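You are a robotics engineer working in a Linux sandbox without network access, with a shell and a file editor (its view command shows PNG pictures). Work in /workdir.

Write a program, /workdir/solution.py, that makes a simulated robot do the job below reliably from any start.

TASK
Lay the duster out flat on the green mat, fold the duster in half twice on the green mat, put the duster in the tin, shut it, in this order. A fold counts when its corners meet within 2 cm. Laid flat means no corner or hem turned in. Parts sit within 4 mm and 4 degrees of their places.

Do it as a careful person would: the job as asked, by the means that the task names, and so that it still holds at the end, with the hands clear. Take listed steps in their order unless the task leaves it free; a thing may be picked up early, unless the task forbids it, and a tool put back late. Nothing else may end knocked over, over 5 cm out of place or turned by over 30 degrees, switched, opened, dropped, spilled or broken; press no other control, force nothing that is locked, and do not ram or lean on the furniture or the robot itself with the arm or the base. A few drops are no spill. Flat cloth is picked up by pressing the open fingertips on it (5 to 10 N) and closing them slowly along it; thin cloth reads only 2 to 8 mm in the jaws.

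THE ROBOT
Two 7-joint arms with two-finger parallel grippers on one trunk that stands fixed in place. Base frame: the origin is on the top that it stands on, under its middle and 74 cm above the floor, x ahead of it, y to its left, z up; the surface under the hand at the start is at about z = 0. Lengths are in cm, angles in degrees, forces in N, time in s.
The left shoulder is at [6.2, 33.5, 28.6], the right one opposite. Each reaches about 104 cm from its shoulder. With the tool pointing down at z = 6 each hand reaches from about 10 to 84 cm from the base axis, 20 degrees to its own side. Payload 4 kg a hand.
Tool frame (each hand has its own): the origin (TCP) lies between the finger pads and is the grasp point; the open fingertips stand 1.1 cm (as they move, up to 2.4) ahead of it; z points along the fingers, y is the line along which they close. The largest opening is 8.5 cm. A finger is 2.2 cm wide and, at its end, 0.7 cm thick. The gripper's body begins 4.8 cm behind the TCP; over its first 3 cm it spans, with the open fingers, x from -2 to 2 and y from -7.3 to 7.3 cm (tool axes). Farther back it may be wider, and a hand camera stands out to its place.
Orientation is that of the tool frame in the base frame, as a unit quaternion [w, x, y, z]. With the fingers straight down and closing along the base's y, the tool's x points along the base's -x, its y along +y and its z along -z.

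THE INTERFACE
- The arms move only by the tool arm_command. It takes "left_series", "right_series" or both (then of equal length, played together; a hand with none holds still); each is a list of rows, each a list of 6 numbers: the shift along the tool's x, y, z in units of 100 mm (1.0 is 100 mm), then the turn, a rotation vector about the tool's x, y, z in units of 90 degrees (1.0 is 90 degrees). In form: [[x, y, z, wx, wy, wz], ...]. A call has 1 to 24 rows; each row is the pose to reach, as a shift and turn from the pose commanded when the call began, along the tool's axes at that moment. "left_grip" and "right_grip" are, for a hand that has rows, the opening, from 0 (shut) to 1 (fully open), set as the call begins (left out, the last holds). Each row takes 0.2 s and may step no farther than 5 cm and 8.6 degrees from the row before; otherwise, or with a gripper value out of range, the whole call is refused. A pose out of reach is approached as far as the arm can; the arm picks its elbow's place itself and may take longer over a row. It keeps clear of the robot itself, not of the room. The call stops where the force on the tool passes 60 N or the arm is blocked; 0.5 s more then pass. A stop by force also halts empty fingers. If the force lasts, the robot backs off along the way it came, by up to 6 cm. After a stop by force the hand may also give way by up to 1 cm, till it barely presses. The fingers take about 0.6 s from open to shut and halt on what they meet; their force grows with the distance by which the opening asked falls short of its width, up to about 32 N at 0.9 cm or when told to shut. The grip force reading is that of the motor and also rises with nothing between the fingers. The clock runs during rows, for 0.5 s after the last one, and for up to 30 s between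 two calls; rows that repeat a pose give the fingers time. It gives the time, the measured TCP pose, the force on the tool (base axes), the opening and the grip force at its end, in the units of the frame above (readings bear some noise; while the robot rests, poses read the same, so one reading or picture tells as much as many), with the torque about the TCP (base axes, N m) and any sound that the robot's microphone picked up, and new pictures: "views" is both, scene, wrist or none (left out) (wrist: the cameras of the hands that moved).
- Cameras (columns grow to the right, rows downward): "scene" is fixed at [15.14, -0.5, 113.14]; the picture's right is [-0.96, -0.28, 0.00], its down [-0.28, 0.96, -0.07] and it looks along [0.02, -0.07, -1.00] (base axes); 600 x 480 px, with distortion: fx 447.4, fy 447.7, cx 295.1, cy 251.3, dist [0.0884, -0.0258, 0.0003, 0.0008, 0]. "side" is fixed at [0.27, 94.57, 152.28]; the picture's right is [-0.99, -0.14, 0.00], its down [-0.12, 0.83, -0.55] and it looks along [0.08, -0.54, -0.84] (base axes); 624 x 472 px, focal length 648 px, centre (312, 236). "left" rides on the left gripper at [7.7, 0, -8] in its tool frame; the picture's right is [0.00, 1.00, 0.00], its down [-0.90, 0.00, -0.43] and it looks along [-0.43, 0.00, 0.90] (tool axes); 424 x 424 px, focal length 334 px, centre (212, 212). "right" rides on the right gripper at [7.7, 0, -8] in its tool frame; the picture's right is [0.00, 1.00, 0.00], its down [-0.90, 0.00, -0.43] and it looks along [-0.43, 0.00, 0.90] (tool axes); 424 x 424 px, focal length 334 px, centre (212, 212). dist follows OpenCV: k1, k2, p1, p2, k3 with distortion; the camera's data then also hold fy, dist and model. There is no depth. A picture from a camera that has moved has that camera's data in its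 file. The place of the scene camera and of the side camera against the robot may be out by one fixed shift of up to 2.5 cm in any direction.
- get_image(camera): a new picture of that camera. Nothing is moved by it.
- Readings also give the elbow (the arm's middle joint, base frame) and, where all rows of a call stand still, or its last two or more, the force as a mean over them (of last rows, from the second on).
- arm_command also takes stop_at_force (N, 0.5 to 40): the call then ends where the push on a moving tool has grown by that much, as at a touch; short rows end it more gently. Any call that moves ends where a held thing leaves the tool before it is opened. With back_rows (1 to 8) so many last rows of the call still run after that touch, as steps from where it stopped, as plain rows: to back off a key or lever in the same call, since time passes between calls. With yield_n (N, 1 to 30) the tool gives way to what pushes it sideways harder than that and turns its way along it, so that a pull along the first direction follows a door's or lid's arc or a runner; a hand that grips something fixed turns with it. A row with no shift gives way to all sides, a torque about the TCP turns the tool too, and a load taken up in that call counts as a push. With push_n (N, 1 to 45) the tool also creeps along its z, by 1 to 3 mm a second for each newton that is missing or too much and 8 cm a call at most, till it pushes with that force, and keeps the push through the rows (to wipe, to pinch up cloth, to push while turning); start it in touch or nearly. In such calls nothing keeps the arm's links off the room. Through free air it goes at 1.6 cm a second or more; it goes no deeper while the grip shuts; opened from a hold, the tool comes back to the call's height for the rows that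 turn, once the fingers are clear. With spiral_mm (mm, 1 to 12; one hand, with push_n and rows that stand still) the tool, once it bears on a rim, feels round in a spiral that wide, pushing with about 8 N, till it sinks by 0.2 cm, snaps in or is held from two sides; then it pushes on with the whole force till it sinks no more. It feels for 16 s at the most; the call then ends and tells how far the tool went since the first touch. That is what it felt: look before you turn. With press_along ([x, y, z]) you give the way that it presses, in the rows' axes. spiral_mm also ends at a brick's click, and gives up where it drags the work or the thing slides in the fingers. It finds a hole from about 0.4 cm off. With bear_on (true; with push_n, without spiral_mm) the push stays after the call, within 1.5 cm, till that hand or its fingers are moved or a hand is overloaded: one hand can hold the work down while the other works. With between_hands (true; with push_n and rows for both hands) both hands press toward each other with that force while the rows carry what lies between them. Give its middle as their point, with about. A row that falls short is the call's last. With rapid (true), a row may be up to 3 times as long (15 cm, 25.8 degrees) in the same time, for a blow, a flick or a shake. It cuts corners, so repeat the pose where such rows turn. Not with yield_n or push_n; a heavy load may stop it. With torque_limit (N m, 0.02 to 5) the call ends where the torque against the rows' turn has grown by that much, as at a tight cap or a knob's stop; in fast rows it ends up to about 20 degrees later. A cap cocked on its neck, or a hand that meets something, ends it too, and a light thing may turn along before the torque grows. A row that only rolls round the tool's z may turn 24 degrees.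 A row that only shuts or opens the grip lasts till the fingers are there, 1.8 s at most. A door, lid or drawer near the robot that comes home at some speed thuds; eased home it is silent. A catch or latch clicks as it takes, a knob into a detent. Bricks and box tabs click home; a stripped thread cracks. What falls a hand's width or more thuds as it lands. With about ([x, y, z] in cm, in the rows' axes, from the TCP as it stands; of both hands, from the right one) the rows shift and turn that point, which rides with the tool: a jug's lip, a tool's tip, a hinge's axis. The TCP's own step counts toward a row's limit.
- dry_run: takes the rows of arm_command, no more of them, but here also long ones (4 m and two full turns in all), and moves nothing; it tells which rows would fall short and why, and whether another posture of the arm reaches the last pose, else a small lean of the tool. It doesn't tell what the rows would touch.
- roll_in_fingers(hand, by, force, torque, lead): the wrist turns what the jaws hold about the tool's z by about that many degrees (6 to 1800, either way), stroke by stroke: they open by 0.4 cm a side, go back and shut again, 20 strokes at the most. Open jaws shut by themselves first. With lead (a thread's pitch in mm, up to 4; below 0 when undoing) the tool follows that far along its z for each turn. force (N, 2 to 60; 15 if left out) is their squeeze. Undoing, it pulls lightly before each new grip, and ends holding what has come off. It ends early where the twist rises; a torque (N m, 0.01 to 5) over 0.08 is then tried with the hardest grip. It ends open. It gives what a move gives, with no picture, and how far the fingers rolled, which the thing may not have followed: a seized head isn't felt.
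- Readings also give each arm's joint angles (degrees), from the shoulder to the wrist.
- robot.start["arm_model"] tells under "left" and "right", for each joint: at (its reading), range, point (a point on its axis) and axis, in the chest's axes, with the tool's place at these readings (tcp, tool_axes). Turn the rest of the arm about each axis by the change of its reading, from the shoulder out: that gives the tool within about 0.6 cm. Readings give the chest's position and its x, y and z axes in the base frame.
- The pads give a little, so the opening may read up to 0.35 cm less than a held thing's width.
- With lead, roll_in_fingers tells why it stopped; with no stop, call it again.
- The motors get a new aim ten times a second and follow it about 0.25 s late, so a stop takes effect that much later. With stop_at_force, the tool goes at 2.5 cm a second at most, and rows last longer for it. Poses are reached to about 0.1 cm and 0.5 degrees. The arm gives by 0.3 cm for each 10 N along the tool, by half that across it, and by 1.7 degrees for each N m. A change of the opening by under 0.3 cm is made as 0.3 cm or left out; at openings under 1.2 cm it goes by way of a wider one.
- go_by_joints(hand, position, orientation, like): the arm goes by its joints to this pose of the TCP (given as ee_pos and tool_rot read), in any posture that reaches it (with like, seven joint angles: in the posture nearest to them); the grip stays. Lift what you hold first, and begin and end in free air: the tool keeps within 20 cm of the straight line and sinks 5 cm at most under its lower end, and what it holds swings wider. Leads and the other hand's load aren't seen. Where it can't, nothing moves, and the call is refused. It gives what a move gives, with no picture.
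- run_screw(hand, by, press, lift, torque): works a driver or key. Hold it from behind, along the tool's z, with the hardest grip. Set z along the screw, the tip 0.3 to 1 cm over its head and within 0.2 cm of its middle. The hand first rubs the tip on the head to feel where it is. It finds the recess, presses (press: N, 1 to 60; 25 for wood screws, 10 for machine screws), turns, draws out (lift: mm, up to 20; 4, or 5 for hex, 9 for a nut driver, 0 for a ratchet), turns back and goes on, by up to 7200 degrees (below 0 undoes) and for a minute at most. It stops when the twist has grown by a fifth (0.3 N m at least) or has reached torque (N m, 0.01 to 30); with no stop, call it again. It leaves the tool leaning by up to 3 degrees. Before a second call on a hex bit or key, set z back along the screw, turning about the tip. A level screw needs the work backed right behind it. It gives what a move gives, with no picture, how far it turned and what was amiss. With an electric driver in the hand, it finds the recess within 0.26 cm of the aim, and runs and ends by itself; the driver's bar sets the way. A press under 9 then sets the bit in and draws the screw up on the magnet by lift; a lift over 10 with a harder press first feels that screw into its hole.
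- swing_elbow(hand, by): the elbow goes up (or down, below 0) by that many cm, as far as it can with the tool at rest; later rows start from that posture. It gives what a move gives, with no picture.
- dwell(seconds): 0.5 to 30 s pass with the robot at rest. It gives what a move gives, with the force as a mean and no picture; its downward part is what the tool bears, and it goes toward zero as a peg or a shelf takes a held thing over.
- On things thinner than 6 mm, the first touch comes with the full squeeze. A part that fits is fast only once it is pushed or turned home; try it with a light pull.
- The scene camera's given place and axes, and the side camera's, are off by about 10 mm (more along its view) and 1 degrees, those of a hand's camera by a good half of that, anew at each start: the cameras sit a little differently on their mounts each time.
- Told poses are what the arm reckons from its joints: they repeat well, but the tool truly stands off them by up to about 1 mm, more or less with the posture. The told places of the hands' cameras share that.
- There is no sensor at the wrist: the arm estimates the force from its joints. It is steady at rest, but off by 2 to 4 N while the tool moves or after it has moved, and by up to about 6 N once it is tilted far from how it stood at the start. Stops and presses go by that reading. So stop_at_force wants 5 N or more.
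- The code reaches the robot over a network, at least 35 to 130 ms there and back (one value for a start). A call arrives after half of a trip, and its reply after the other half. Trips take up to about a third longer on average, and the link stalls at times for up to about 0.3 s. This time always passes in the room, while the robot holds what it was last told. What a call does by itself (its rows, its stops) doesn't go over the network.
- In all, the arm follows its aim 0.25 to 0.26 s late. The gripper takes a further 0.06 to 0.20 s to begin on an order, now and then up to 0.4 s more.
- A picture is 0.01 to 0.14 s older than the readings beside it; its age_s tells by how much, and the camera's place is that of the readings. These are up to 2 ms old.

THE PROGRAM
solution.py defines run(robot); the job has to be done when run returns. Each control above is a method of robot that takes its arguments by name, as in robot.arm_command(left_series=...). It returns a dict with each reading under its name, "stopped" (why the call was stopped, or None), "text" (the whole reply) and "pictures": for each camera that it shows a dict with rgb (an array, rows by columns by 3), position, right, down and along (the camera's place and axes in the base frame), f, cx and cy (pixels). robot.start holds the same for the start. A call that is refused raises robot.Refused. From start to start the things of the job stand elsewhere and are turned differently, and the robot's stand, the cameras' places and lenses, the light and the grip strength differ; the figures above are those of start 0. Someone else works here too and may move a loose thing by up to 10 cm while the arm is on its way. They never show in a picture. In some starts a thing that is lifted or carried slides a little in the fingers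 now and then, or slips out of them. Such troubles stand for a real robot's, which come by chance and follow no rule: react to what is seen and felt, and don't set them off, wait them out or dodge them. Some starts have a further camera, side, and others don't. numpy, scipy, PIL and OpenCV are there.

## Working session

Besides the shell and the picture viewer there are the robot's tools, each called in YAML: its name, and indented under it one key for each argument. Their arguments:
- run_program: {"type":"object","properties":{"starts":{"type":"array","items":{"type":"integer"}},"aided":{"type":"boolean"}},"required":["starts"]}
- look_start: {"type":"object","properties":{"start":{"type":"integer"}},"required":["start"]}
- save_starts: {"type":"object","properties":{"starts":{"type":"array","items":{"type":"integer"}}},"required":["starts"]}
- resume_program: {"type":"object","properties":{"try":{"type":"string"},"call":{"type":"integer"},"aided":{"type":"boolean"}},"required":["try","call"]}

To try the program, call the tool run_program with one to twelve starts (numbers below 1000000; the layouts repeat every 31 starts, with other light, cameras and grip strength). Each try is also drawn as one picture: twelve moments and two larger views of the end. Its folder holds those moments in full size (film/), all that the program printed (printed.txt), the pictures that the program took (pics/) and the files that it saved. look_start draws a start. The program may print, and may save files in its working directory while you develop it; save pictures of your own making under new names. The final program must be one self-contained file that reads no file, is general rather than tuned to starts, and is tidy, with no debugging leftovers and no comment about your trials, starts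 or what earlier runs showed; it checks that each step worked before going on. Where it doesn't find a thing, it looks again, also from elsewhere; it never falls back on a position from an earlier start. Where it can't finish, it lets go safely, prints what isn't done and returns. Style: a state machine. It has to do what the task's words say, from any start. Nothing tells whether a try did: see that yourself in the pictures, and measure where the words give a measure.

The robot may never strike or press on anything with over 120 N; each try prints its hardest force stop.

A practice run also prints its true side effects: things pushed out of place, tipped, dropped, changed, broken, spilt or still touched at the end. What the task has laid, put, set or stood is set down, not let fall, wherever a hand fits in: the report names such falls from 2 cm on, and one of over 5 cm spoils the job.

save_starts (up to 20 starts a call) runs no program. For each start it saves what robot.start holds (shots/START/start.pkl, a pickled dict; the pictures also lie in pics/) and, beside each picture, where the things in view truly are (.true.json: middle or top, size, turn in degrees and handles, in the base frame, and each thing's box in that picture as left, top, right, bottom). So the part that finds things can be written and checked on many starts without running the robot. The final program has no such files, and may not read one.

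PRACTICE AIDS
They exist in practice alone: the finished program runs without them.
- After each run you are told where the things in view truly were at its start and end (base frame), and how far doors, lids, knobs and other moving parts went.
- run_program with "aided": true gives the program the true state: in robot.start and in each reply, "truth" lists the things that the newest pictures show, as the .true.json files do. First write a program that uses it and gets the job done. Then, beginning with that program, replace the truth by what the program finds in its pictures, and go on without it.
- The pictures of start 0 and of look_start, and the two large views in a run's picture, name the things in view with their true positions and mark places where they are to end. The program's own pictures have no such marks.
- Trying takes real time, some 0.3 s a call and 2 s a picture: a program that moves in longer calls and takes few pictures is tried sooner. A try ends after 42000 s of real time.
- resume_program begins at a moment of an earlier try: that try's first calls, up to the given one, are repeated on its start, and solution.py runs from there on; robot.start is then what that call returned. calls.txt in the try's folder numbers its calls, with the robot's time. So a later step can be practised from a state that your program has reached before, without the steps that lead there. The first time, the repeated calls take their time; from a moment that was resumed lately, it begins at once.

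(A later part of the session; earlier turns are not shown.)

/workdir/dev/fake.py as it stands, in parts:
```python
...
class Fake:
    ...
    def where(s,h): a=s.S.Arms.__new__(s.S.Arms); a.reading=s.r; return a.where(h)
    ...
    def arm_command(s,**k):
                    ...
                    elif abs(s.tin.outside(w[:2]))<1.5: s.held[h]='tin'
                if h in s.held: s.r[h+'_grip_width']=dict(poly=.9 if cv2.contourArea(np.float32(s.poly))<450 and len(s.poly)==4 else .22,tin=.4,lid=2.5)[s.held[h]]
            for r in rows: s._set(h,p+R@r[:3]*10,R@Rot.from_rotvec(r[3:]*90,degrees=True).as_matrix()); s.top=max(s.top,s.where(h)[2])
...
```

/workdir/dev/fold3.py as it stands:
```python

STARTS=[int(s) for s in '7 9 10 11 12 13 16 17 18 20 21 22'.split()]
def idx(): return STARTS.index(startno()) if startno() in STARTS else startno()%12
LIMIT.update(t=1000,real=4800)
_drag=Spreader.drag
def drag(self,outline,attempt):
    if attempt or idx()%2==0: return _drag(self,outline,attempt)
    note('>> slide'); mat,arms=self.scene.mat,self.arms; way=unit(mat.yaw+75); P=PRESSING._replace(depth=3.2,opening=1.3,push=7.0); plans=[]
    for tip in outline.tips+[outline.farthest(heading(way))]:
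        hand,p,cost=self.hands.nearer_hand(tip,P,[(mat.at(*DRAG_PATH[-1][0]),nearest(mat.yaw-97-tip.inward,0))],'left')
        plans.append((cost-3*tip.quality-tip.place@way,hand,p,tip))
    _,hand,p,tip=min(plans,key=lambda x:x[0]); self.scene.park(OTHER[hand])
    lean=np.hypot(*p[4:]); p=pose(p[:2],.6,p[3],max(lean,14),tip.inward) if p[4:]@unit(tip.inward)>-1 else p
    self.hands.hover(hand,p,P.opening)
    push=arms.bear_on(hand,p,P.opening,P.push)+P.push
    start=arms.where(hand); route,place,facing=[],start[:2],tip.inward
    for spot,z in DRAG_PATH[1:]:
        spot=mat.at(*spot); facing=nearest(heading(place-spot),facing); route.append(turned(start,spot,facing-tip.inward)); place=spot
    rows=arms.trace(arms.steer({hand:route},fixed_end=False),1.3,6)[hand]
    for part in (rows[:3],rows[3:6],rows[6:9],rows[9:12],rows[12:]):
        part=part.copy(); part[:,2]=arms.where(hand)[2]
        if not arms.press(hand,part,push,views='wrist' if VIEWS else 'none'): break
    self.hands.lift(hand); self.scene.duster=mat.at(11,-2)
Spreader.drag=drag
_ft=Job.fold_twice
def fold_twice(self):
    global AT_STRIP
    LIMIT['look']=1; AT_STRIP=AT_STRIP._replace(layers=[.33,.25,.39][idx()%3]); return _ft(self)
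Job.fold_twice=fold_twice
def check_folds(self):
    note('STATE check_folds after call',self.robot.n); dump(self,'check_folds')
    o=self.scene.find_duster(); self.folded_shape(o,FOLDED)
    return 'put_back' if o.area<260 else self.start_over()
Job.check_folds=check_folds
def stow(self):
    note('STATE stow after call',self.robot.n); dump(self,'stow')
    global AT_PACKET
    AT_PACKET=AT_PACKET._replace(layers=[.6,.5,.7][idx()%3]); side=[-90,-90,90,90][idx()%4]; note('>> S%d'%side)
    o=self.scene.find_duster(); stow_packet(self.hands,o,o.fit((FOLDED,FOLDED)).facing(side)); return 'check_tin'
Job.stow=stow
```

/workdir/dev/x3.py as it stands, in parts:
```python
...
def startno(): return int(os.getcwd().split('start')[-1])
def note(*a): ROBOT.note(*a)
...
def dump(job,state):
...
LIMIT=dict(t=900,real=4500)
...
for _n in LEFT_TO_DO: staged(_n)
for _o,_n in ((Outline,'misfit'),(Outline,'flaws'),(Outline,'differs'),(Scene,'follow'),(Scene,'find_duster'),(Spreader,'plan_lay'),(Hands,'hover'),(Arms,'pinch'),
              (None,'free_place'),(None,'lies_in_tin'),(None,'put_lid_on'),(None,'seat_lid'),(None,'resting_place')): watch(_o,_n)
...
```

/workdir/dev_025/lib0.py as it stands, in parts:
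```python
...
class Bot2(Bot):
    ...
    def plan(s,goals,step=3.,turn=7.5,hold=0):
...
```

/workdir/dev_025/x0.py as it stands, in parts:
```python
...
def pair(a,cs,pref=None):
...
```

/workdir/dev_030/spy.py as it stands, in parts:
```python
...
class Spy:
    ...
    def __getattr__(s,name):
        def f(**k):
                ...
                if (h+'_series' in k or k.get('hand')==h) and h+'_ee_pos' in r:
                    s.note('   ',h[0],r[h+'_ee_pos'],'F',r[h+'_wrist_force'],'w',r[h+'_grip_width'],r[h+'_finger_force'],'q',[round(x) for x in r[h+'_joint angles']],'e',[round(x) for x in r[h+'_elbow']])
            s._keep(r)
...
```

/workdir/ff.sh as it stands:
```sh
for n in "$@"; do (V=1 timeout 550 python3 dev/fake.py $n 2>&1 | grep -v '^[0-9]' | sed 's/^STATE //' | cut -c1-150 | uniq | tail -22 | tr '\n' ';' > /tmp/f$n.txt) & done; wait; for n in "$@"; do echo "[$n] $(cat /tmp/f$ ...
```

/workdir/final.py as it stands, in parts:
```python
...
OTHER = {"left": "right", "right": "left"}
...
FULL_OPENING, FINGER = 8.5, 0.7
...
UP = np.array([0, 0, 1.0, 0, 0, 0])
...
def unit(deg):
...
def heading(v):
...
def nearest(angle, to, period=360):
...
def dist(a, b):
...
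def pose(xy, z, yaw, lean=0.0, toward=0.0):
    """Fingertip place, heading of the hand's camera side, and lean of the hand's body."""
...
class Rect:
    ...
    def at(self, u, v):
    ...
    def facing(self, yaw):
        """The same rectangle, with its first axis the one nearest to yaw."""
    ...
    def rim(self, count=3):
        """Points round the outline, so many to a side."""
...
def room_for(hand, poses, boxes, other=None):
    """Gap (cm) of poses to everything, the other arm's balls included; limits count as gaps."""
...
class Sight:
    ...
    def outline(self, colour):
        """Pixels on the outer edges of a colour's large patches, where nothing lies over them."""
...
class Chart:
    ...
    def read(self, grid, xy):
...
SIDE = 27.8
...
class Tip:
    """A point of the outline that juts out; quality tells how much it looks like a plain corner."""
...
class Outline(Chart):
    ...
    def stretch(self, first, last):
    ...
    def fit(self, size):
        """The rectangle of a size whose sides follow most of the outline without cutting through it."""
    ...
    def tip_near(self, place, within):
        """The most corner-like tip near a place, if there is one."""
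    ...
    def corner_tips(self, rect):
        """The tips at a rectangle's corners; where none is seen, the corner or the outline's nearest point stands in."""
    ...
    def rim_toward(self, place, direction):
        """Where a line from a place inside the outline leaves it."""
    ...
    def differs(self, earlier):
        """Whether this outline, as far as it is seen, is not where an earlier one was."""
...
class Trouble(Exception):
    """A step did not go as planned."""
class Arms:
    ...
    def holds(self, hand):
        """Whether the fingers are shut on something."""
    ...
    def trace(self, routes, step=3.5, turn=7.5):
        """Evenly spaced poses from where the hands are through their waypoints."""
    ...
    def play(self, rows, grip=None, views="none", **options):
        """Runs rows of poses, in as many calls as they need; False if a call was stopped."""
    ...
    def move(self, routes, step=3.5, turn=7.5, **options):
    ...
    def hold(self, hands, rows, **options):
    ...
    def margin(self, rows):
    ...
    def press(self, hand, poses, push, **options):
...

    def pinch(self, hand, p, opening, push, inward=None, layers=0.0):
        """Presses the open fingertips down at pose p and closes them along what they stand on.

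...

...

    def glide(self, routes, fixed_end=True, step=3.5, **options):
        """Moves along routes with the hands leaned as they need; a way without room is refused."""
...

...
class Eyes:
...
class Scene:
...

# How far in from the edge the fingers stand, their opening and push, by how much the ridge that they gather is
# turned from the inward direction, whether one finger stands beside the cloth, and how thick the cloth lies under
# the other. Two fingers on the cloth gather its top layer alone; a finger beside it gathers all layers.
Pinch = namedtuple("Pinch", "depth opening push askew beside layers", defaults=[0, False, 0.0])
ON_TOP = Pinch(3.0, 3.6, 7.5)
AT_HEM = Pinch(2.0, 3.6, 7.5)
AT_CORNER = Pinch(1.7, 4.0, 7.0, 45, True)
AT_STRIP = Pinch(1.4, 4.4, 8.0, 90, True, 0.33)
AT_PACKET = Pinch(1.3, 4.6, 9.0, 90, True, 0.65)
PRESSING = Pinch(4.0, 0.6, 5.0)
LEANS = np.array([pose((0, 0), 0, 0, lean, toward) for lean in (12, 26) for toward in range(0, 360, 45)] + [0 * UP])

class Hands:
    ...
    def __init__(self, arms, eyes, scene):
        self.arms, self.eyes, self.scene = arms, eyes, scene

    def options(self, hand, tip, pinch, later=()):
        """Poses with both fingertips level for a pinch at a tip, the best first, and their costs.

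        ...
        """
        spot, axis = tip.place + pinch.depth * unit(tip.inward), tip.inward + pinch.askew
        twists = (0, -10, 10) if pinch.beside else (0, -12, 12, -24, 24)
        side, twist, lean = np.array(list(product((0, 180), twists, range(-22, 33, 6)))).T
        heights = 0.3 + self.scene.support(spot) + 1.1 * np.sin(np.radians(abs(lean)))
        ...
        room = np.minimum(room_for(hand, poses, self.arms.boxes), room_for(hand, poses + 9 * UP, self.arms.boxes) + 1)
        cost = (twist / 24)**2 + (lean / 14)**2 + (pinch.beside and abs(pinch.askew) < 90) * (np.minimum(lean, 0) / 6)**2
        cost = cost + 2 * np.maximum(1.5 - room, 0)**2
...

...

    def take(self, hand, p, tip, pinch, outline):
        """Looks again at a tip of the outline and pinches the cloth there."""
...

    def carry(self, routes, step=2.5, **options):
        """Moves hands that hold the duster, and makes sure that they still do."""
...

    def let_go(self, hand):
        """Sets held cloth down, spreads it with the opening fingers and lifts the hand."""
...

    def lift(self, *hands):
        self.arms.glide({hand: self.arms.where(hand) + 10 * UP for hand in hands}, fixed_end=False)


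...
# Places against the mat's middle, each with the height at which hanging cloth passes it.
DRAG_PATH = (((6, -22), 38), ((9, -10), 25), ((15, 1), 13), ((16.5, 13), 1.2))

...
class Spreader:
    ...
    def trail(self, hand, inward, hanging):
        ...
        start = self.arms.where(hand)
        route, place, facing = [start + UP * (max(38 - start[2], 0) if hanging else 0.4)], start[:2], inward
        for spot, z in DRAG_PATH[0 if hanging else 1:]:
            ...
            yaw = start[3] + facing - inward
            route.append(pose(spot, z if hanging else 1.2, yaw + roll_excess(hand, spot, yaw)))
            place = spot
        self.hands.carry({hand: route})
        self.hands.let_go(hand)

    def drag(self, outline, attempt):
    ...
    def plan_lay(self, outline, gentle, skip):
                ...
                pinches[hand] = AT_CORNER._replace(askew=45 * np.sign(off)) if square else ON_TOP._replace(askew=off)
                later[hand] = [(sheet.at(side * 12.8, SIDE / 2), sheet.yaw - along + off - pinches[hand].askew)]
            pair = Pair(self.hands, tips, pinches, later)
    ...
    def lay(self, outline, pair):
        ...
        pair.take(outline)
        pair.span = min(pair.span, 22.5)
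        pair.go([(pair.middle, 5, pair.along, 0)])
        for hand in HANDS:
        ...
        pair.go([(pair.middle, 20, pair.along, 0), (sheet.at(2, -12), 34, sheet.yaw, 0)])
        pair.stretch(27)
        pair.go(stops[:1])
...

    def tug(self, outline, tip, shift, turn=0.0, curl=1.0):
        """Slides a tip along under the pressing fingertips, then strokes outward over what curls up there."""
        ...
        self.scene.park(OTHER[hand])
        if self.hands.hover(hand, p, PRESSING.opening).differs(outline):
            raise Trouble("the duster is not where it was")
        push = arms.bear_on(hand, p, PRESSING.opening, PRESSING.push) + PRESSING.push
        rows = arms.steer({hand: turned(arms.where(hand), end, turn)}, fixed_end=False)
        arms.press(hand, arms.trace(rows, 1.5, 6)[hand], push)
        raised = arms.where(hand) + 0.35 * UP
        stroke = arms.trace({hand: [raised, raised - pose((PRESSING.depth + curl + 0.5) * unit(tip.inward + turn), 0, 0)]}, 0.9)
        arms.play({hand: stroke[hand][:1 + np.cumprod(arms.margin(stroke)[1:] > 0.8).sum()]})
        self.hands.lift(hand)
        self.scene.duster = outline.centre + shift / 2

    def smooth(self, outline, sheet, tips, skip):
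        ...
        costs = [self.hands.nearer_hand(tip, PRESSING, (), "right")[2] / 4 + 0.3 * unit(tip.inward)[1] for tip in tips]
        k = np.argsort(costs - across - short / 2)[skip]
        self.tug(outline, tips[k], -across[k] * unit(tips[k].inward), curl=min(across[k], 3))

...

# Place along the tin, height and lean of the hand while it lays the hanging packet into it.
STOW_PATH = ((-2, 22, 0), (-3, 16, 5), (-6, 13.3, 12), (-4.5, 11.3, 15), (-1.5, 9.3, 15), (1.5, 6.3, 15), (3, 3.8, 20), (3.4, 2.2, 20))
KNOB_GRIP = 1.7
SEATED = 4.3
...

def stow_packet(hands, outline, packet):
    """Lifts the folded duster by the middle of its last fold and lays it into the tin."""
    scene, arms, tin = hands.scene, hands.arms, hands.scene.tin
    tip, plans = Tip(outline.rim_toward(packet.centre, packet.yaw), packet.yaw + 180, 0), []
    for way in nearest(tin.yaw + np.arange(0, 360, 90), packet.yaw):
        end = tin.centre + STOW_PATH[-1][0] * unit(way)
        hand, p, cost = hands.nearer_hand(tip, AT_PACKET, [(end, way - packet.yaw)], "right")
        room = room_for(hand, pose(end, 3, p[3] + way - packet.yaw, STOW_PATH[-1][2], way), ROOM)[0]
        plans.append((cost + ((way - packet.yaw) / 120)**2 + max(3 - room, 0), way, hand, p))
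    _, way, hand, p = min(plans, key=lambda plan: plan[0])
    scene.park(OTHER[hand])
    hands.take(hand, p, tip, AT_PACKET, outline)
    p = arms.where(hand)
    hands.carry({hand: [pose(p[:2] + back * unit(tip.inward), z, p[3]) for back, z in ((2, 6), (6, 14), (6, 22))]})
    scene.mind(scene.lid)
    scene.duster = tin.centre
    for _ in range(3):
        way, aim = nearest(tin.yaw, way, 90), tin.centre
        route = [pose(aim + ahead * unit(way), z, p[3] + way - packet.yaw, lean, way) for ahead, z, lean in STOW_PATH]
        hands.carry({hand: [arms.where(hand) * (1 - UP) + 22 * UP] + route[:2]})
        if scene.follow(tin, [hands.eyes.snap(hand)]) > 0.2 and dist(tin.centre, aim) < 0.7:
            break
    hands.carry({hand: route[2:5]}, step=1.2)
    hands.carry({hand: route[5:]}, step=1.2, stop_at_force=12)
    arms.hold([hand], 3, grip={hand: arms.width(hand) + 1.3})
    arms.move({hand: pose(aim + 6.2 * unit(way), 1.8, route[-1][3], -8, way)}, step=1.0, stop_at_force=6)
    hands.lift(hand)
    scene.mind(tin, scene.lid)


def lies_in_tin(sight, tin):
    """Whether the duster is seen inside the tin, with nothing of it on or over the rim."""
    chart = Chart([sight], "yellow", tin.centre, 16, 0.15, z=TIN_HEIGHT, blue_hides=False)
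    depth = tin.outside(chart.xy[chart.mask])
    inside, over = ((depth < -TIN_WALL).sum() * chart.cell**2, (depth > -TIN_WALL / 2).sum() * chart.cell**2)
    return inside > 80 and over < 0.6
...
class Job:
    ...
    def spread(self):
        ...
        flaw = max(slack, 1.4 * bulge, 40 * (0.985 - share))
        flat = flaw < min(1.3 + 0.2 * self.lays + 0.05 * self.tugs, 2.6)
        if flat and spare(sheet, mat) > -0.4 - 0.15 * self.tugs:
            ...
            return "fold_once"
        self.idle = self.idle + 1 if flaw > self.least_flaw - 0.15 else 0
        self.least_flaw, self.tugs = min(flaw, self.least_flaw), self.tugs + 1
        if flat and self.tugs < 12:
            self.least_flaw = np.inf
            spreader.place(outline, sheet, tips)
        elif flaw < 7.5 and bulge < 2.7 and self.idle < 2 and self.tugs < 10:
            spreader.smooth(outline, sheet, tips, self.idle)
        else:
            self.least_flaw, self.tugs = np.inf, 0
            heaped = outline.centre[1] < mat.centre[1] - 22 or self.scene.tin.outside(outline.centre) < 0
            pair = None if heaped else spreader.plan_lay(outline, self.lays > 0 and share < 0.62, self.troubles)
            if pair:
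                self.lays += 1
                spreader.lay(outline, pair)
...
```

```bash
cd /workdir && rm -rf dev_031 && cp -r dev dev_031 && cat sub.py && python3 - <<'E'
from sub import *
cut('arms','    def pinch(self','    def glide(','''    def tilt_onto_mat(self, hand, across, push):
        """Tilts a hand whose one finger bears on layers till the other, beside them, just stands on the mat."""
        def tilt():
            return -self.where(hand)[4:] @ across

        def tilt_to(angle):
            rows = self.trace({hand: self.where(hand) + pose((0, 0), 0, 0, tilt() - angle, heading(across))}, turn=4)[hand]
            self.press(hand, [*rows, rows[-1], rows[-1]], push)

        half = self.width(hand) / 2
        layers = self.where(hand)[2] + half * np.radians(tilt())
        tilt_to(np.degrees(0.55 / half))
        layers -= self.where(hand)[2] - (half + FINGER) * np.radians(tilt())
        tilt_to(np.degrees(np.clip(layers, 0.15, 1.0) / (2 * half + FINGER - 0.4)))
        return layers

    def pinch(self, hand, p, opening, push, inward=None):
        """Presses the open fingertips down at pose p and closes them along what they stand on.

        If inward is given, the finger on that side pins all layers and the other pushes their edges up to it.
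        """
        zero, across, widths = self.bear_on(hand, p, opening, push), np.zeros(2), [1.4]
        if inward is not None:
            across = unit(p[3] + 90) * np.sign(unit(p[3] + 90) @ unit(inward))
            self.tilt_onto_mat(hand, across, zero + push)
        if inward is not None or opening > 5:
            widths = np.linspace(opening, 1.4, round(opening + 0.6))[1:]
        for width, force in [(width, push) for width in widths] + [(0.5, 4)]:
            shift = across * (self.width(hand) - max(width, 0.8)) / 2
            self.press(hand, [self.where(hand) + pose(shift, 0, 0)] * 3, zero + force, grip={hand: width})
        self.press(hand, [self.where(hand) + pose(0.15 * unit(p[3]), 0, 0)] * 3, zero + 3, grip={hand: 0})
        self.hold([hand], 1)
        self.move({hand: self.where(hand) + 0.6 * UP})
        return self.holds(hand)

''')
cut('hands','# How far in from','LEANS =','''# How far in from the edge the fingers stand, their opening and push, by how much the ridge that they gather is
# turned from the inward direction, how far along that ridge they are set off, and the width that they read with
# all layers between them. Two fingers on the cloth gather its top layer alone; a finger beside it gathers all.
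Pinch = namedtuple("Pinch", "depth opening push askew aside layers", defaults=[0, 0.0, 0.0])
ON_TOP = Pinch(3.0, 3.6, 7.5)
AT_HEM = Pinch(2.0, 3.6, 7.5)
AT_CORNER = Pinch(1.7, 4.0, 7.0, 45, 1.7)
AT_STRIP = Pinch(1.4, 4.4, 9.0, 90, 0.0, 0.4)
AT_PACKET = Pinch(2.2, 6.2, 10.0, 90, 0.0, 0.9)
PRESSING = Pinch(4.0, 0.6, 5.0)
''')
sub('hands','''        spot, axis = tip.place + pinch.depth * unit(tip.inward), tip.inward + pinch.askew
        twists = (0, -10, 10) if pinch.beside else (0, -12, 12, -24, 24)
''','''        axis = tip.inward + pinch.askew
        spot = tip.place + pinch.depth * unit(tip.inward) + pinch.aside * unit(axis)
        twists = (0, -10, 10) if pinch.aside or pinch.layers else (0, -12, 12, -24, 24)
''')
sub('hands','''(pinch.beside and abs(pinch.askew) < 90) * (np.minimum(lean, 0) / 6)**2''','''(pinch.aside > 0) * (np.minimum(lean, 0) / 6)**2''')
sub('hands','''        self.arms, self.eyes, self.scene = arms, eyes, scene
''','''        self.arms, self.eyes, self.scene = arms, eyes, scene
        self.wary = True
''')
cut('hands','    def take(self, hand','    def carry(','''    def compare(self, close, outline):
        """Gives a step up if the duster has been moved since it was planned, but not twice running."""
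        self.wary = not (self.wary and close.differs(outline))
        if not self.wary:
            raise Trouble("the duster is not where it was")

    def take(self, hand, p, tip, pinch, outline):
        """Looks again at a tip of the outline and pinches the cloth there."""
        for attempt in range(3):
            close = self.hover(hand, p, pinch.opening)
            again = close.tip_near(tip.place, 2.5) if tip.quality > 0 else None
            if again is not None:
                p = p + pose(again.place - tip.place, 0, 0)
                tip = again
            elif attempt == 0 and not self.arms.holds(OTHER[hand]):
                self.compare(close, outline)
            deeper = p + pose(0.3 * attempt * unit(tip.inward), 0, 0)
            held = self.arms.pinch(hand, deeper, pinch.opening, pinch.push + attempt, tip.inward if pinch.layers else None)
            if held and (self.arms.width(hand) > pinch.layers or attempt == 2):
                return
            self.arms.hold([hand], 2, grip={hand: pinch.opening})
            self.arms.move({hand: [p + UP, p + pose(-2 * unit(tip.inward), 1, 0), p + 6 * UP]}, step=1.5)
        raise Trouble("the duster does not come into the fingers")

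''')
cut('hands','    def let_go(self','    def lift(','')
# flat
sub('flat','((16.5, 13), 1.2))','((16.7, 15), 4.5))')
sub('flat','''(max(38 - start[2], 0) if hanging else 0.4)''','''max((38 if hanging else 4) - start[2], 0)''')
sub('flat','z if hanging else 1.2, yaw','z if hanging else 4.5, yaw')
sub('flat','''        self.hands.carry({hand: route})
        self.hands.let_go(hand)
''','''        self.hands.carry({hand: route + [route[-1] + pose(3.5 * unit(facing), -3.3, 0)]})
        self.arms.hold([hand], 2, grip={hand: 3.0})
        self.hands.lift(hand)
''')
sub('flat','''sheet.at(side * 12.8, SIDE / 2)''','''sheet.at(side * (12.8 - pinches[hand].aside), SIDE / 2)''')
sub('flat','''        pair.span = min(pair.span, 22.5)
''','''        taut = SIDE - 0.8 - sum(pinch.aside for pinch in pair.pinches.values())
        pair.span = min(pair.span, taut - 4)
''')
sub('flat','pair.stretch(27)','pair.stretch(taut)')
sub('flat','turn=0.0, curl=1.0):','turn=0.0, curl=0.0):')
sub('flat','''        if self.hands.hover(hand, p, PRESSING.opening).differs(outline):
            raise Trouble("the duster is not where it was")
''','''        self.hands.compare(self.hands.hover(hand, p, PRESSING.opening), outline)
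''')
cut('flat','        raised = arms.where','        self.hands.lift(hand)\n        self.scene.duster = outline','''        if curl:
            raised = arms.where(hand) + 0.75 * UP
            stroke = arms.trace({hand: [raised, raised - pose((PRESSING.depth + curl) * unit(tip.inward), 0, 0)]}, 0.9)
            arms.play({hand: stroke[hand][:1 + np.cumprod(arms.margin(stroke)[1:] > 0.8).sum()]})
''')
sub('flat','''        k = np.argsort(costs - across - short / 2)[skip]''','''        k = np.argsort(costs - across - short / 2)[skip % len(tips)]''')
sub('flat','curl=min(across[k], 3))','curl=np.clip(across[k], 0.5, 3))')
cut('main','        flat = flaw <','        else:\n            self.least_flaw, self.tugs = np.inf, 0','''        self.idle = self.idle + 1 if flaw > self.least_flaw - 0.15 else 0
        self.least_flaw, self.tugs = min(flaw, self.least_flaw), self.tugs + 1
        placed = spare(sheet, mat) > -0.4 - 0.15 * self.tugs
        allowed = 3.2 if self.idle >= 2 else min(0.9 + 0.3 * (self.lays + self.tugs) + 0.6 * (not placed), 3.2)
        if flaw < allowed and placed:
            self.flat = outline, tips
            return "fold_once"
        if flaw < allowed and self.tugs < 12:
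            self.least_flaw = np.inf
            spreader.place(outline, sheet, tips)
        elif flaw < 7.5 and bulge < 2.9 and self.idle < 2 and self.tugs < 10:
            spreader.smooth(outline, sheet, tips, self.idle)
''')
# stow
cut('tin','# Place along the tin','KNOB_GRIP','''# Distance before the end, height and lean of the hand while it draws the hanging packet in over the tin's rim.
STOW_PATH = ((14.5, 17, 0), (14, 11.5, 0), (8, 9, 0), (3, 5.5, -6), (0, 3, -14), (0, 1.6, -16))
''')
cut('tin','def stow_packet','def lies_in_tin','''def stow_packet(hands, outline, packet):
    """Lifts the folded duster by the middle of its open end and draws it into the tin."""
    scene, arms, tin = hands.scene, hands.arms, hands.scene.tin
    tip, plans = Tip(outline.rim_toward(packet.centre, packet.yaw), packet.yaw + 180, 0), []
    gathered = AT_PACKET.depth + AT_PACKET.opening / 2
    last = FOLDED / 2 - gathered + 0.7
    for way in nearest(tin.yaw + np.arange(0, 360, 90), packet.yaw):
        end = tin.centre + last * unit(way)
        hand, p, cost = hands.nearer_hand(tip, AT_PACKET, [(end, way - packet.yaw)], "right")
        route = [pose(end - before * unit(way), z, p[3] + way - packet.yaw, lean, way) for before, z, lean in STOW_PATH]
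        plans.append((cost + ((way - packet.yaw) / 120)**2 + max(3 - room_for(hand, route, ROOM).min(), 0), way, hand, p))
    _, way, hand, p = min(plans, key=lambda plan: plan[0])
    scene.park(OTHER[hand])
    hands.take(hand, p, tip, AT_PACKET, outline)
    p = arms.where(hand)
    hands.carry({hand: [pose(p[:2] + back * unit(tip.inward), z, p[3]) for back, z in ((1, 5), (3, 11), (3, 19))]})
    scene.mind(scene.lid)
    scene.duster = tin.centre
    for _ in range(3):
        way, aim = nearest(tin.yaw, way, 90), tin.centre
        hands.carry({hand: pose(aim - 4 * unit(way), 19, p[3] + way - packet.yaw)})
        if scene.follow(tin, [hands.eyes.snap(hand)]) > 0.2 and dist(tin.centre, aim) < 2:
            break
    way = nearest(tin.yaw, way, 90)
    end, yaw = tin.centre + last * unit(way), p[3] + way - packet.yaw
    route = [pose(end - before * unit(way), z, yaw, lean, way) for before, z, lean in STOW_PATH]
    hands.carry({hand: route[:2]})
    hands.carry({hand: route[2:]}, step=1.2, stop_at_force=12)
    arms.move({hand: [arms.where(hand) + pose(1.2 * unit(way), 0.3, 0)] * 3}, grip={hand: arms.width(hand) + 2.4})
    arms.move({hand: arms.where(hand) + 4 * UP}, grip={hand: 3.0})
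    hands.lift(hand)
    scene.mind(tin, scene.lid)


''')
E
grep -n "let_go\|beside" dev/{hands,flat,fold,tin,main}.py
```

```text
def sub(f,a,b):
    f='/workdir/dev/'+f+'.py'; s=open(f).read(); assert s.count(a)==1,(f,a,s.count(a)); open(f,'w').write(s.replace(a,b))
def cut(f,a,b,new):
    f='/workdir/dev/'+f+'.py'; s=open(f).read(); assert s.count(a)==1,(f,a,s.count(a)); i=s.index(a); j=s.index(b,i+1) if b else len(s); open(f,'w').write(s[:i]+new+s[j:])
dev/hands.py:7:# all layers between them. Two fingers on the cloth gather its top layer alone; a finger beside it gathers all.
dev/main.py:35:                self.let_go()
dev/main.py:41:    def let_go(self):
```

```bash
cd /workdir && python3 - <<'E'
from sub import *
sub('tin','''    arms.move({hand: arms.where(hand) + 4 * UP}, grip={hand: 3.0})
''','')
s=open('dev/spy.py').read()
s=s.replace("""'F',r[h+'_wrist_force'],""","""'F',r[h+'_wrist_force'],*(('M',r[h+'_wrist_torque']) if 'push_n' in k else ()),""")
open('dev/spy.py','w').write(s)
s=open('dev/x3.py').read()
s=s.replace("(Arms,'pinch'),","(Arms,'pinch'),(Arms,'tilt_onto_mat'),")
open('dev/x3.py','w').write(s)
open('dev/fold4.py','w').write('''
STARTS=[int(s) for s in '7 9 10 11 12 13 16 17 18 20 21 22'.split()]
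def idx(): return STARTS.index(startno()) if startno() in STARTS else startno()%12
LIMIT.update(t=700,real=3900)
_pl=Spreader.plan_lay
def plan_lay(self,*a):
    global AT_CORNER
    AT_CORNER=AT_CORNER._replace(aside=[.01,1.7,3.1][idx()%3]); return _pl(self,*a)
Spreader.plan_lay=plan_lay
_ft=Job.fold_twice
def fold_twice(self):
    global AT_STRIP,FLIP_FLOP
    o=[4.4,5.2][idx()//6]; LIMIT['look']=1; AT_STRIP=AT_STRIP._replace(opening=o,depth=o/2-.8); FLIP_FLOP=o+.4; return _ft(self)
Job.fold_twice=fold_twice
def check_folds(self):
    note('STATE check_folds after call',self.robot.n); dump(self,'check_folds')
    o=self.scene.find_duster(); self.folded_shape(o,FOLDED)
    return 'put_back' if o.area<260 else self.start_over()
Job.check_folds=check_folds
def stow_corner(hands, outline, packet):
    scene, arms, tin = hands.scene, hands.arms, hands.scene.tin
    out=packet.yaw+225; tip=Tip(outline.corner_tips(packet)[2].place,out+180,0); P=Pinch(2.6,8.5,6.0); plans=[]
    PATH=((21,22,15),(20,16,20),(11,11.5,25),(4,6.5,25),(0,3,25),(0,1.8,25))
    for way in nearest(tin.yaw+np.arange(45,360,90),out):
        end=tin.centre+7*unit(way); hand,p,cost=hands.nearer_hand(tip,P,[(end,way-out)],'right')
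        route=[pose(end-b*unit(way),z,p[3]+way-out,l,way) for b,z,l in PATH]
        plans.append((cost+((way-out)/120)**2+max(3-room_for(hand,route,ROOM).min(),0),way,hand,p))
    _,way,hand,p=min(plans,key=lambda x:x[0]); scene.park(OTHER[hand]); hands.take(hand,p,tip,P,outline); p=arms.where(hand)
    hands.carry({hand:[pose(p[:2]+b*unit(tip.inward),z,p[3],l,out) for b,z,l in ((1,5,5),(3,12,10),(5,23,10))]})
    scene.mind(scene.lid); scene.duster=tin.centre
    hands.carry({hand:pose(tin.centre-4*unit(way),23,p[3]+way-out)}); scene.follow(tin,[hands.eyes.snap(hand)])
    way=nearest(tin.yaw+45,way,90); end=tin.centre+7*unit(way); route=[pose(end-b*unit(way),z,p[3]+way-out,l,way) for b,z,l in PATH]
    hands.carry({hand:route[:2]}); hands.carry({hand:route[2:]},step=1.2,stop_at_force=12)
    arms.hold([hand],3,grip={hand:arms.width(hand)+1.8}); hands.lift(hand); scene.mind(tin,scene.lid)
def stow(self):
    note('STATE stow after call',self.robot.n); dump(self,'stow')
    global AT_PACKET
    k=idx()%4; w=[8.0,6.2,6.2,0][k]; AT_PACKET=AT_PACKET._replace(opening=w,depth=w/2-.9); note('>> S%d'%k)
    o=self.scene.find_duster(); f=o.fit((FOLDED,FOLDED))
    if k==3: stow_corner(self.hands,o,f.facing(0))
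    else: stow_packet(self.hands,o,f.facing([-90,-90,0][k]))
    return 'check_tin'
Job.stow=stow
def check_tin(self):
    note('STATE check_tin after call',self.robot.n); dump(self,'check_tin')
    lies_in_tin(self.scene.measure(self.scene.tin),self.scene.tin); raise Enough
Job.check_tin=check_tin
''')
E
sed -i 's/poly=.9 if/poly=1.2 if/' dev/fake.py; sh mk.sh fold4; time sh ff.sh 7 9 10 11; grep -h "margin" runs/fake_start{7,9,10,11}/log.txt | awk '$2<0.6' | head -20
```

```text
[7] find_things 0 0;make_room 22 31.4;make_room 31 45.2;spread 33 47.8;spread 51 74.6;spread 86 132.0;spread 100 149.2;spread 113 174.0;fold_once 120 190.4;fold_twice 147 236.4;put_back 177 280.2;put_back 186 295.2;ENOUGH;sim 344 cpu 23;
[9] find_things 0 0;make_room 22 31.4;make_room 31 45.6;spread 33 48.2;spread 52 76.4;spread 88 138.0;spread 101 159.0;spread 114 183.2;fold_once 121 199.6;fold_twice 148 245.6;put_back 178 289.4;put_back 187 305.0;ENOUGH;sim 352 cpu 23;
[10] find_things 0 0;make_room 22 31.4;make_room 31 45.2;spread 33 47.8;spread 51 75.6;spread 87 136.6;spread 100 158.0;spread 113 182.8;fold_once 120 199.2;fold_twice 147 245.8;put_back 177 289.6;put_back 186 303.8;ENOUGH;sim 349 cpu 26;
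[11] find_things 0 0;make_room 22 31.4;make_room 31 45.8;spread 33 48.4;spread 51 74.2;spread 86 131.6;spread 100 148.8;spread 113 173.6;fold_once 120 190.0;fold_twice 147 236.6;put_back 177 280.4;put_back 186 294.8;ENOUGH;sim 340 cpu 24;
  margin -1.3 at 4 of 6 {'right': [40.0, -5.0, 2.0, 113.0, 0.0, 0.0]}
  margin -1.3 at 0 of 2 {'right': [40.0, -5.0, 2.0, 113.0, 0.0, 0.0]}
  margin -1.2 at 0 of 6 {'right': [45.0, -2.0, 3.0, 90.0, 0.0, 0.0]}
  margin -1.3 at 0 of 4 {'right': [45.0, -2.0, 2.0, 90.0, 0.0, 0.0]}
  margin -1.3 at 0 of 2 {'right': [45.0, -2.0, 2.0, 90.0, -0.0, 0.0]}
  margin -1.3 at 4 of 6 {'right': [45.0, -2.0, 2.0, 90.0, 0.0, 0.0]}
  margin -1.3 at 0 of 2 {'right': [45.0, -2.0, 2.0, 90.0, 0.0, -0.0]}
  margin -1.2 at 0 of 6 {'right': [40.0, -5.0, 3.0, 113.0, 0.0, 0.0]}
  margin -1.3 at 0 of 2 {'right': [40.0, -5.0, 2.0, 113.0, 0.0, -0.0]}
  margin -1.3 at 4 of 6 {'right': [37.0, -16.0, 2.0, 128.0, 0.0, 0.0]}
  margin -1.3 at 0 of 2 {'right': [37.0, -16.0, 2.0, 128.0, 0.0, 0.0]}
  margin -1.2 at 1 of 9 {'right': [45.0, -10.0, 3.0, 90.0, 0.0, 0.0]}
  margin -1.3 at 0 of 4 {'right': [45.0, -10.0, 2.0, 90.0, 0.0, 0.0]}
  margin -1.3 at 0 of 2 {'right': [45.0, -10.0, 2.0, 90.0, 0.0, -0.0]}
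  margin -1.3 at 4 of 6 {'right': [45.0, -10.0, 2.0, 90.0, 0.0, 0.0]}
  margin -1.3 at 0 of 2 {'right': [45.0, -10.0, 2.0, 90.0, 0.0, 0.0]}
  margin -1.2 at 0 of 9 {'right': [37.0, -16.0, 3.0, 128.0, 0.0, 0.0]}
  margin -1.3 at 0 of 2 {'right': [37.0, -16.0, 2.0, 128.0, 0.0, 0.0]}
  margin -1.3 at 4 of 6 {'right': [33.0, -13.0, 2.0, 110.0, 0.0, 0.0]}
  margin -1.3 at 0 of 2 {'right': [33.0, -13.0, 2.0, 110.0, -0.0, 0.0]}
real	0m51.780s
user	1m37.881s
sys	0m1.928s
```

```bash
cd /workdir; ls; cat dev/fold4.py; wc -l solution.py dev/*.py
```

```text
__pycache__
cal1.pkl
cal31.pkl
cal35.pkl
cal4.pkl
cal8.pkl
common.py
dev
dev_016
dev_025
dev_028
dev_029
dev_030
dev_031
drift.py
e.py
e1.py
e2.py
f19.txt
f3.txt
ff.sh
final.py
ld.py
lg.py
m.png
m0.png
m1.png
m2.png
mk.sh
mon.py
o.py
off.py
pics
runs
shots
show.py
show2.py
solution.py
st.py
start0
sub.py
t1.py
t10.py
t11.py
t12.py
t13.py
t14.py
t15.py
t16.py
t17.py
t2.py
t3.py
t4.py
t5.py
t6.py
t7.py
t8.py
t9.py
v.py
w.py

STARTS=[int(s) for s in '7 9 10 11 12 13 16 17 18 20 21 22'.split()]
def idx(): return STARTS.index(startno()) if startno() in STARTS else startno()%12
LIMIT.update(t=700,real=3900)
_pl=Spreader.plan_lay
def plan_lay(self,*a):
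    global AT_CORNER
    AT_CORNER=AT_CORNER._replace(aside=[.01,1.7,3.1][idx()%3]); return _pl(self,*a)
Spreader.plan_lay=plan_lay
_ft=Job.fold_twice
def fold_twice(self):
    global AT_STRIP,FLIP_FLOP
    o=[4.4,5.2][idx()//6]; LIMIT['look']=1; AT_STRIP=AT_STRIP._replace(opening=o,depth=o/2-.8); FLIP_FLOP=o+.4; return _ft(self)
Job.fold_twice=fold_twice
def check_folds(self):
    note('STATE check_folds after call',self.robot.n); dump(self,'check_folds')
    o=self.scene.find_duster(); self.folded_shape(o,FOLDED)
    return 'put_back' if o.area<260 else self.start_over()
Job.check_folds=check_folds
def stow_corner(hands, outline, packet):
    scene, arms, tin = hands.scene, hands.arms, hands.scene.tin
    out=packet.yaw+225; tip=Tip(outline.corner_tips(packet)[2].place,out+180,0); P=Pinch(2.6,8.5,6.0); plans=[]
    PATH=((21,22,15),(20,16,20),(11,11.5,25),(4,6.5,25),(0,3,25),(0,1.8,25))
    for way in nearest(tin.yaw+np.arange(45,360,90),out):
        end=tin.centre+7*unit(way); hand,p,cost=hands.nearer_hand(tip,P,[(end,way-out)],'right')
        route=[pose(end-b*unit(way),z,p[3]+way-out,l,way) for b,z,l in PATH]
        plans.append((cost+((way-out)/120)**2+max(3-room_for(hand,route,ROOM).min(),0),way,hand,p))
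    _,way,hand,p=min(plans,key=lambda x:x[0]); scene.park(OTHER[hand]); hands.take(hand,p,tip,P,outline); p=arms.where(hand)
    hands.carry({hand:[pose(p[:2]+b*unit(tip.inward),z,p[3],l,out) for b,z,l in ((1,5,5),(3,12,10),(5,23,10))]})
    scene.mind(scene.lid); scene.duster=tin.centre
    hands.carry({hand:pose(tin.centre-4*unit(way),23,p[3]+way-out)}); scene.follow(tin,[hands.eyes.snap(hand)])
    way=nearest(tin.yaw+45,way,90); end=tin.centre+7*unit(way); route=[pose(end-b*unit(way),z,p[3]+way-out,l,way) for b,z,l in PATH]
    hands.carry({hand:route[:2]}); hands.carry({hand:route[2:]},step=1.2,stop_at_force=12)
    arms.hold([hand],3,grip={hand:arms.width(hand)+1.8}); hands.lift(hand); scene.mind(tin,scene.lid)
def stow(self):
    note('STATE stow after call',self.robot.n); dump(self,'stow')
    global AT_PACKET
    k=idx()%4; w=[8.0,6.2,6.2,0][k]; AT_PACKET=AT_PACKET._replace(opening=w,depth=w/2-.9); note('>> S%d'%k)
    o=self.scene.find_duster(); f=o.fit((FOLDED,FOLDED))
    if k==3: stow_corner(self.hands,o,f.facing(0))
    else: stow_packet(self.hands,o,f.facing([-90,-90,0][k]))
    return 'check_tin'
Job.stow=stow
def check_tin(self):
    note('STATE check_tin after call',self.robot.n); dump(self,'check_tin')
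    lies_in_tin(self.scene.measure(self.scene.tin),self.scene.tin); raise Enough
Job.check_tin=check_tin
  1712 solution.py
   223 dev/arms.py
   121 dev/cloth.py
   229 dev/core.py
    51 dev/eyes.py
    91 dev/fake.py
   151 dev/flat.py
    45 dev/fold.py
    60 dev/fold2.py
    40 dev/fold3.py
    47 dev/fold4.py
     1 dev/full.py
   146 dev/hands.py
    62 dev/lay1.py
    12 dev/lid1.py
   166 dev/main.py
   116 dev/scene.py
   191 dev/sight.py
    28 dev/spy.py
   130 dev/tin.py
    68 dev/x3.py
  3690 total
```

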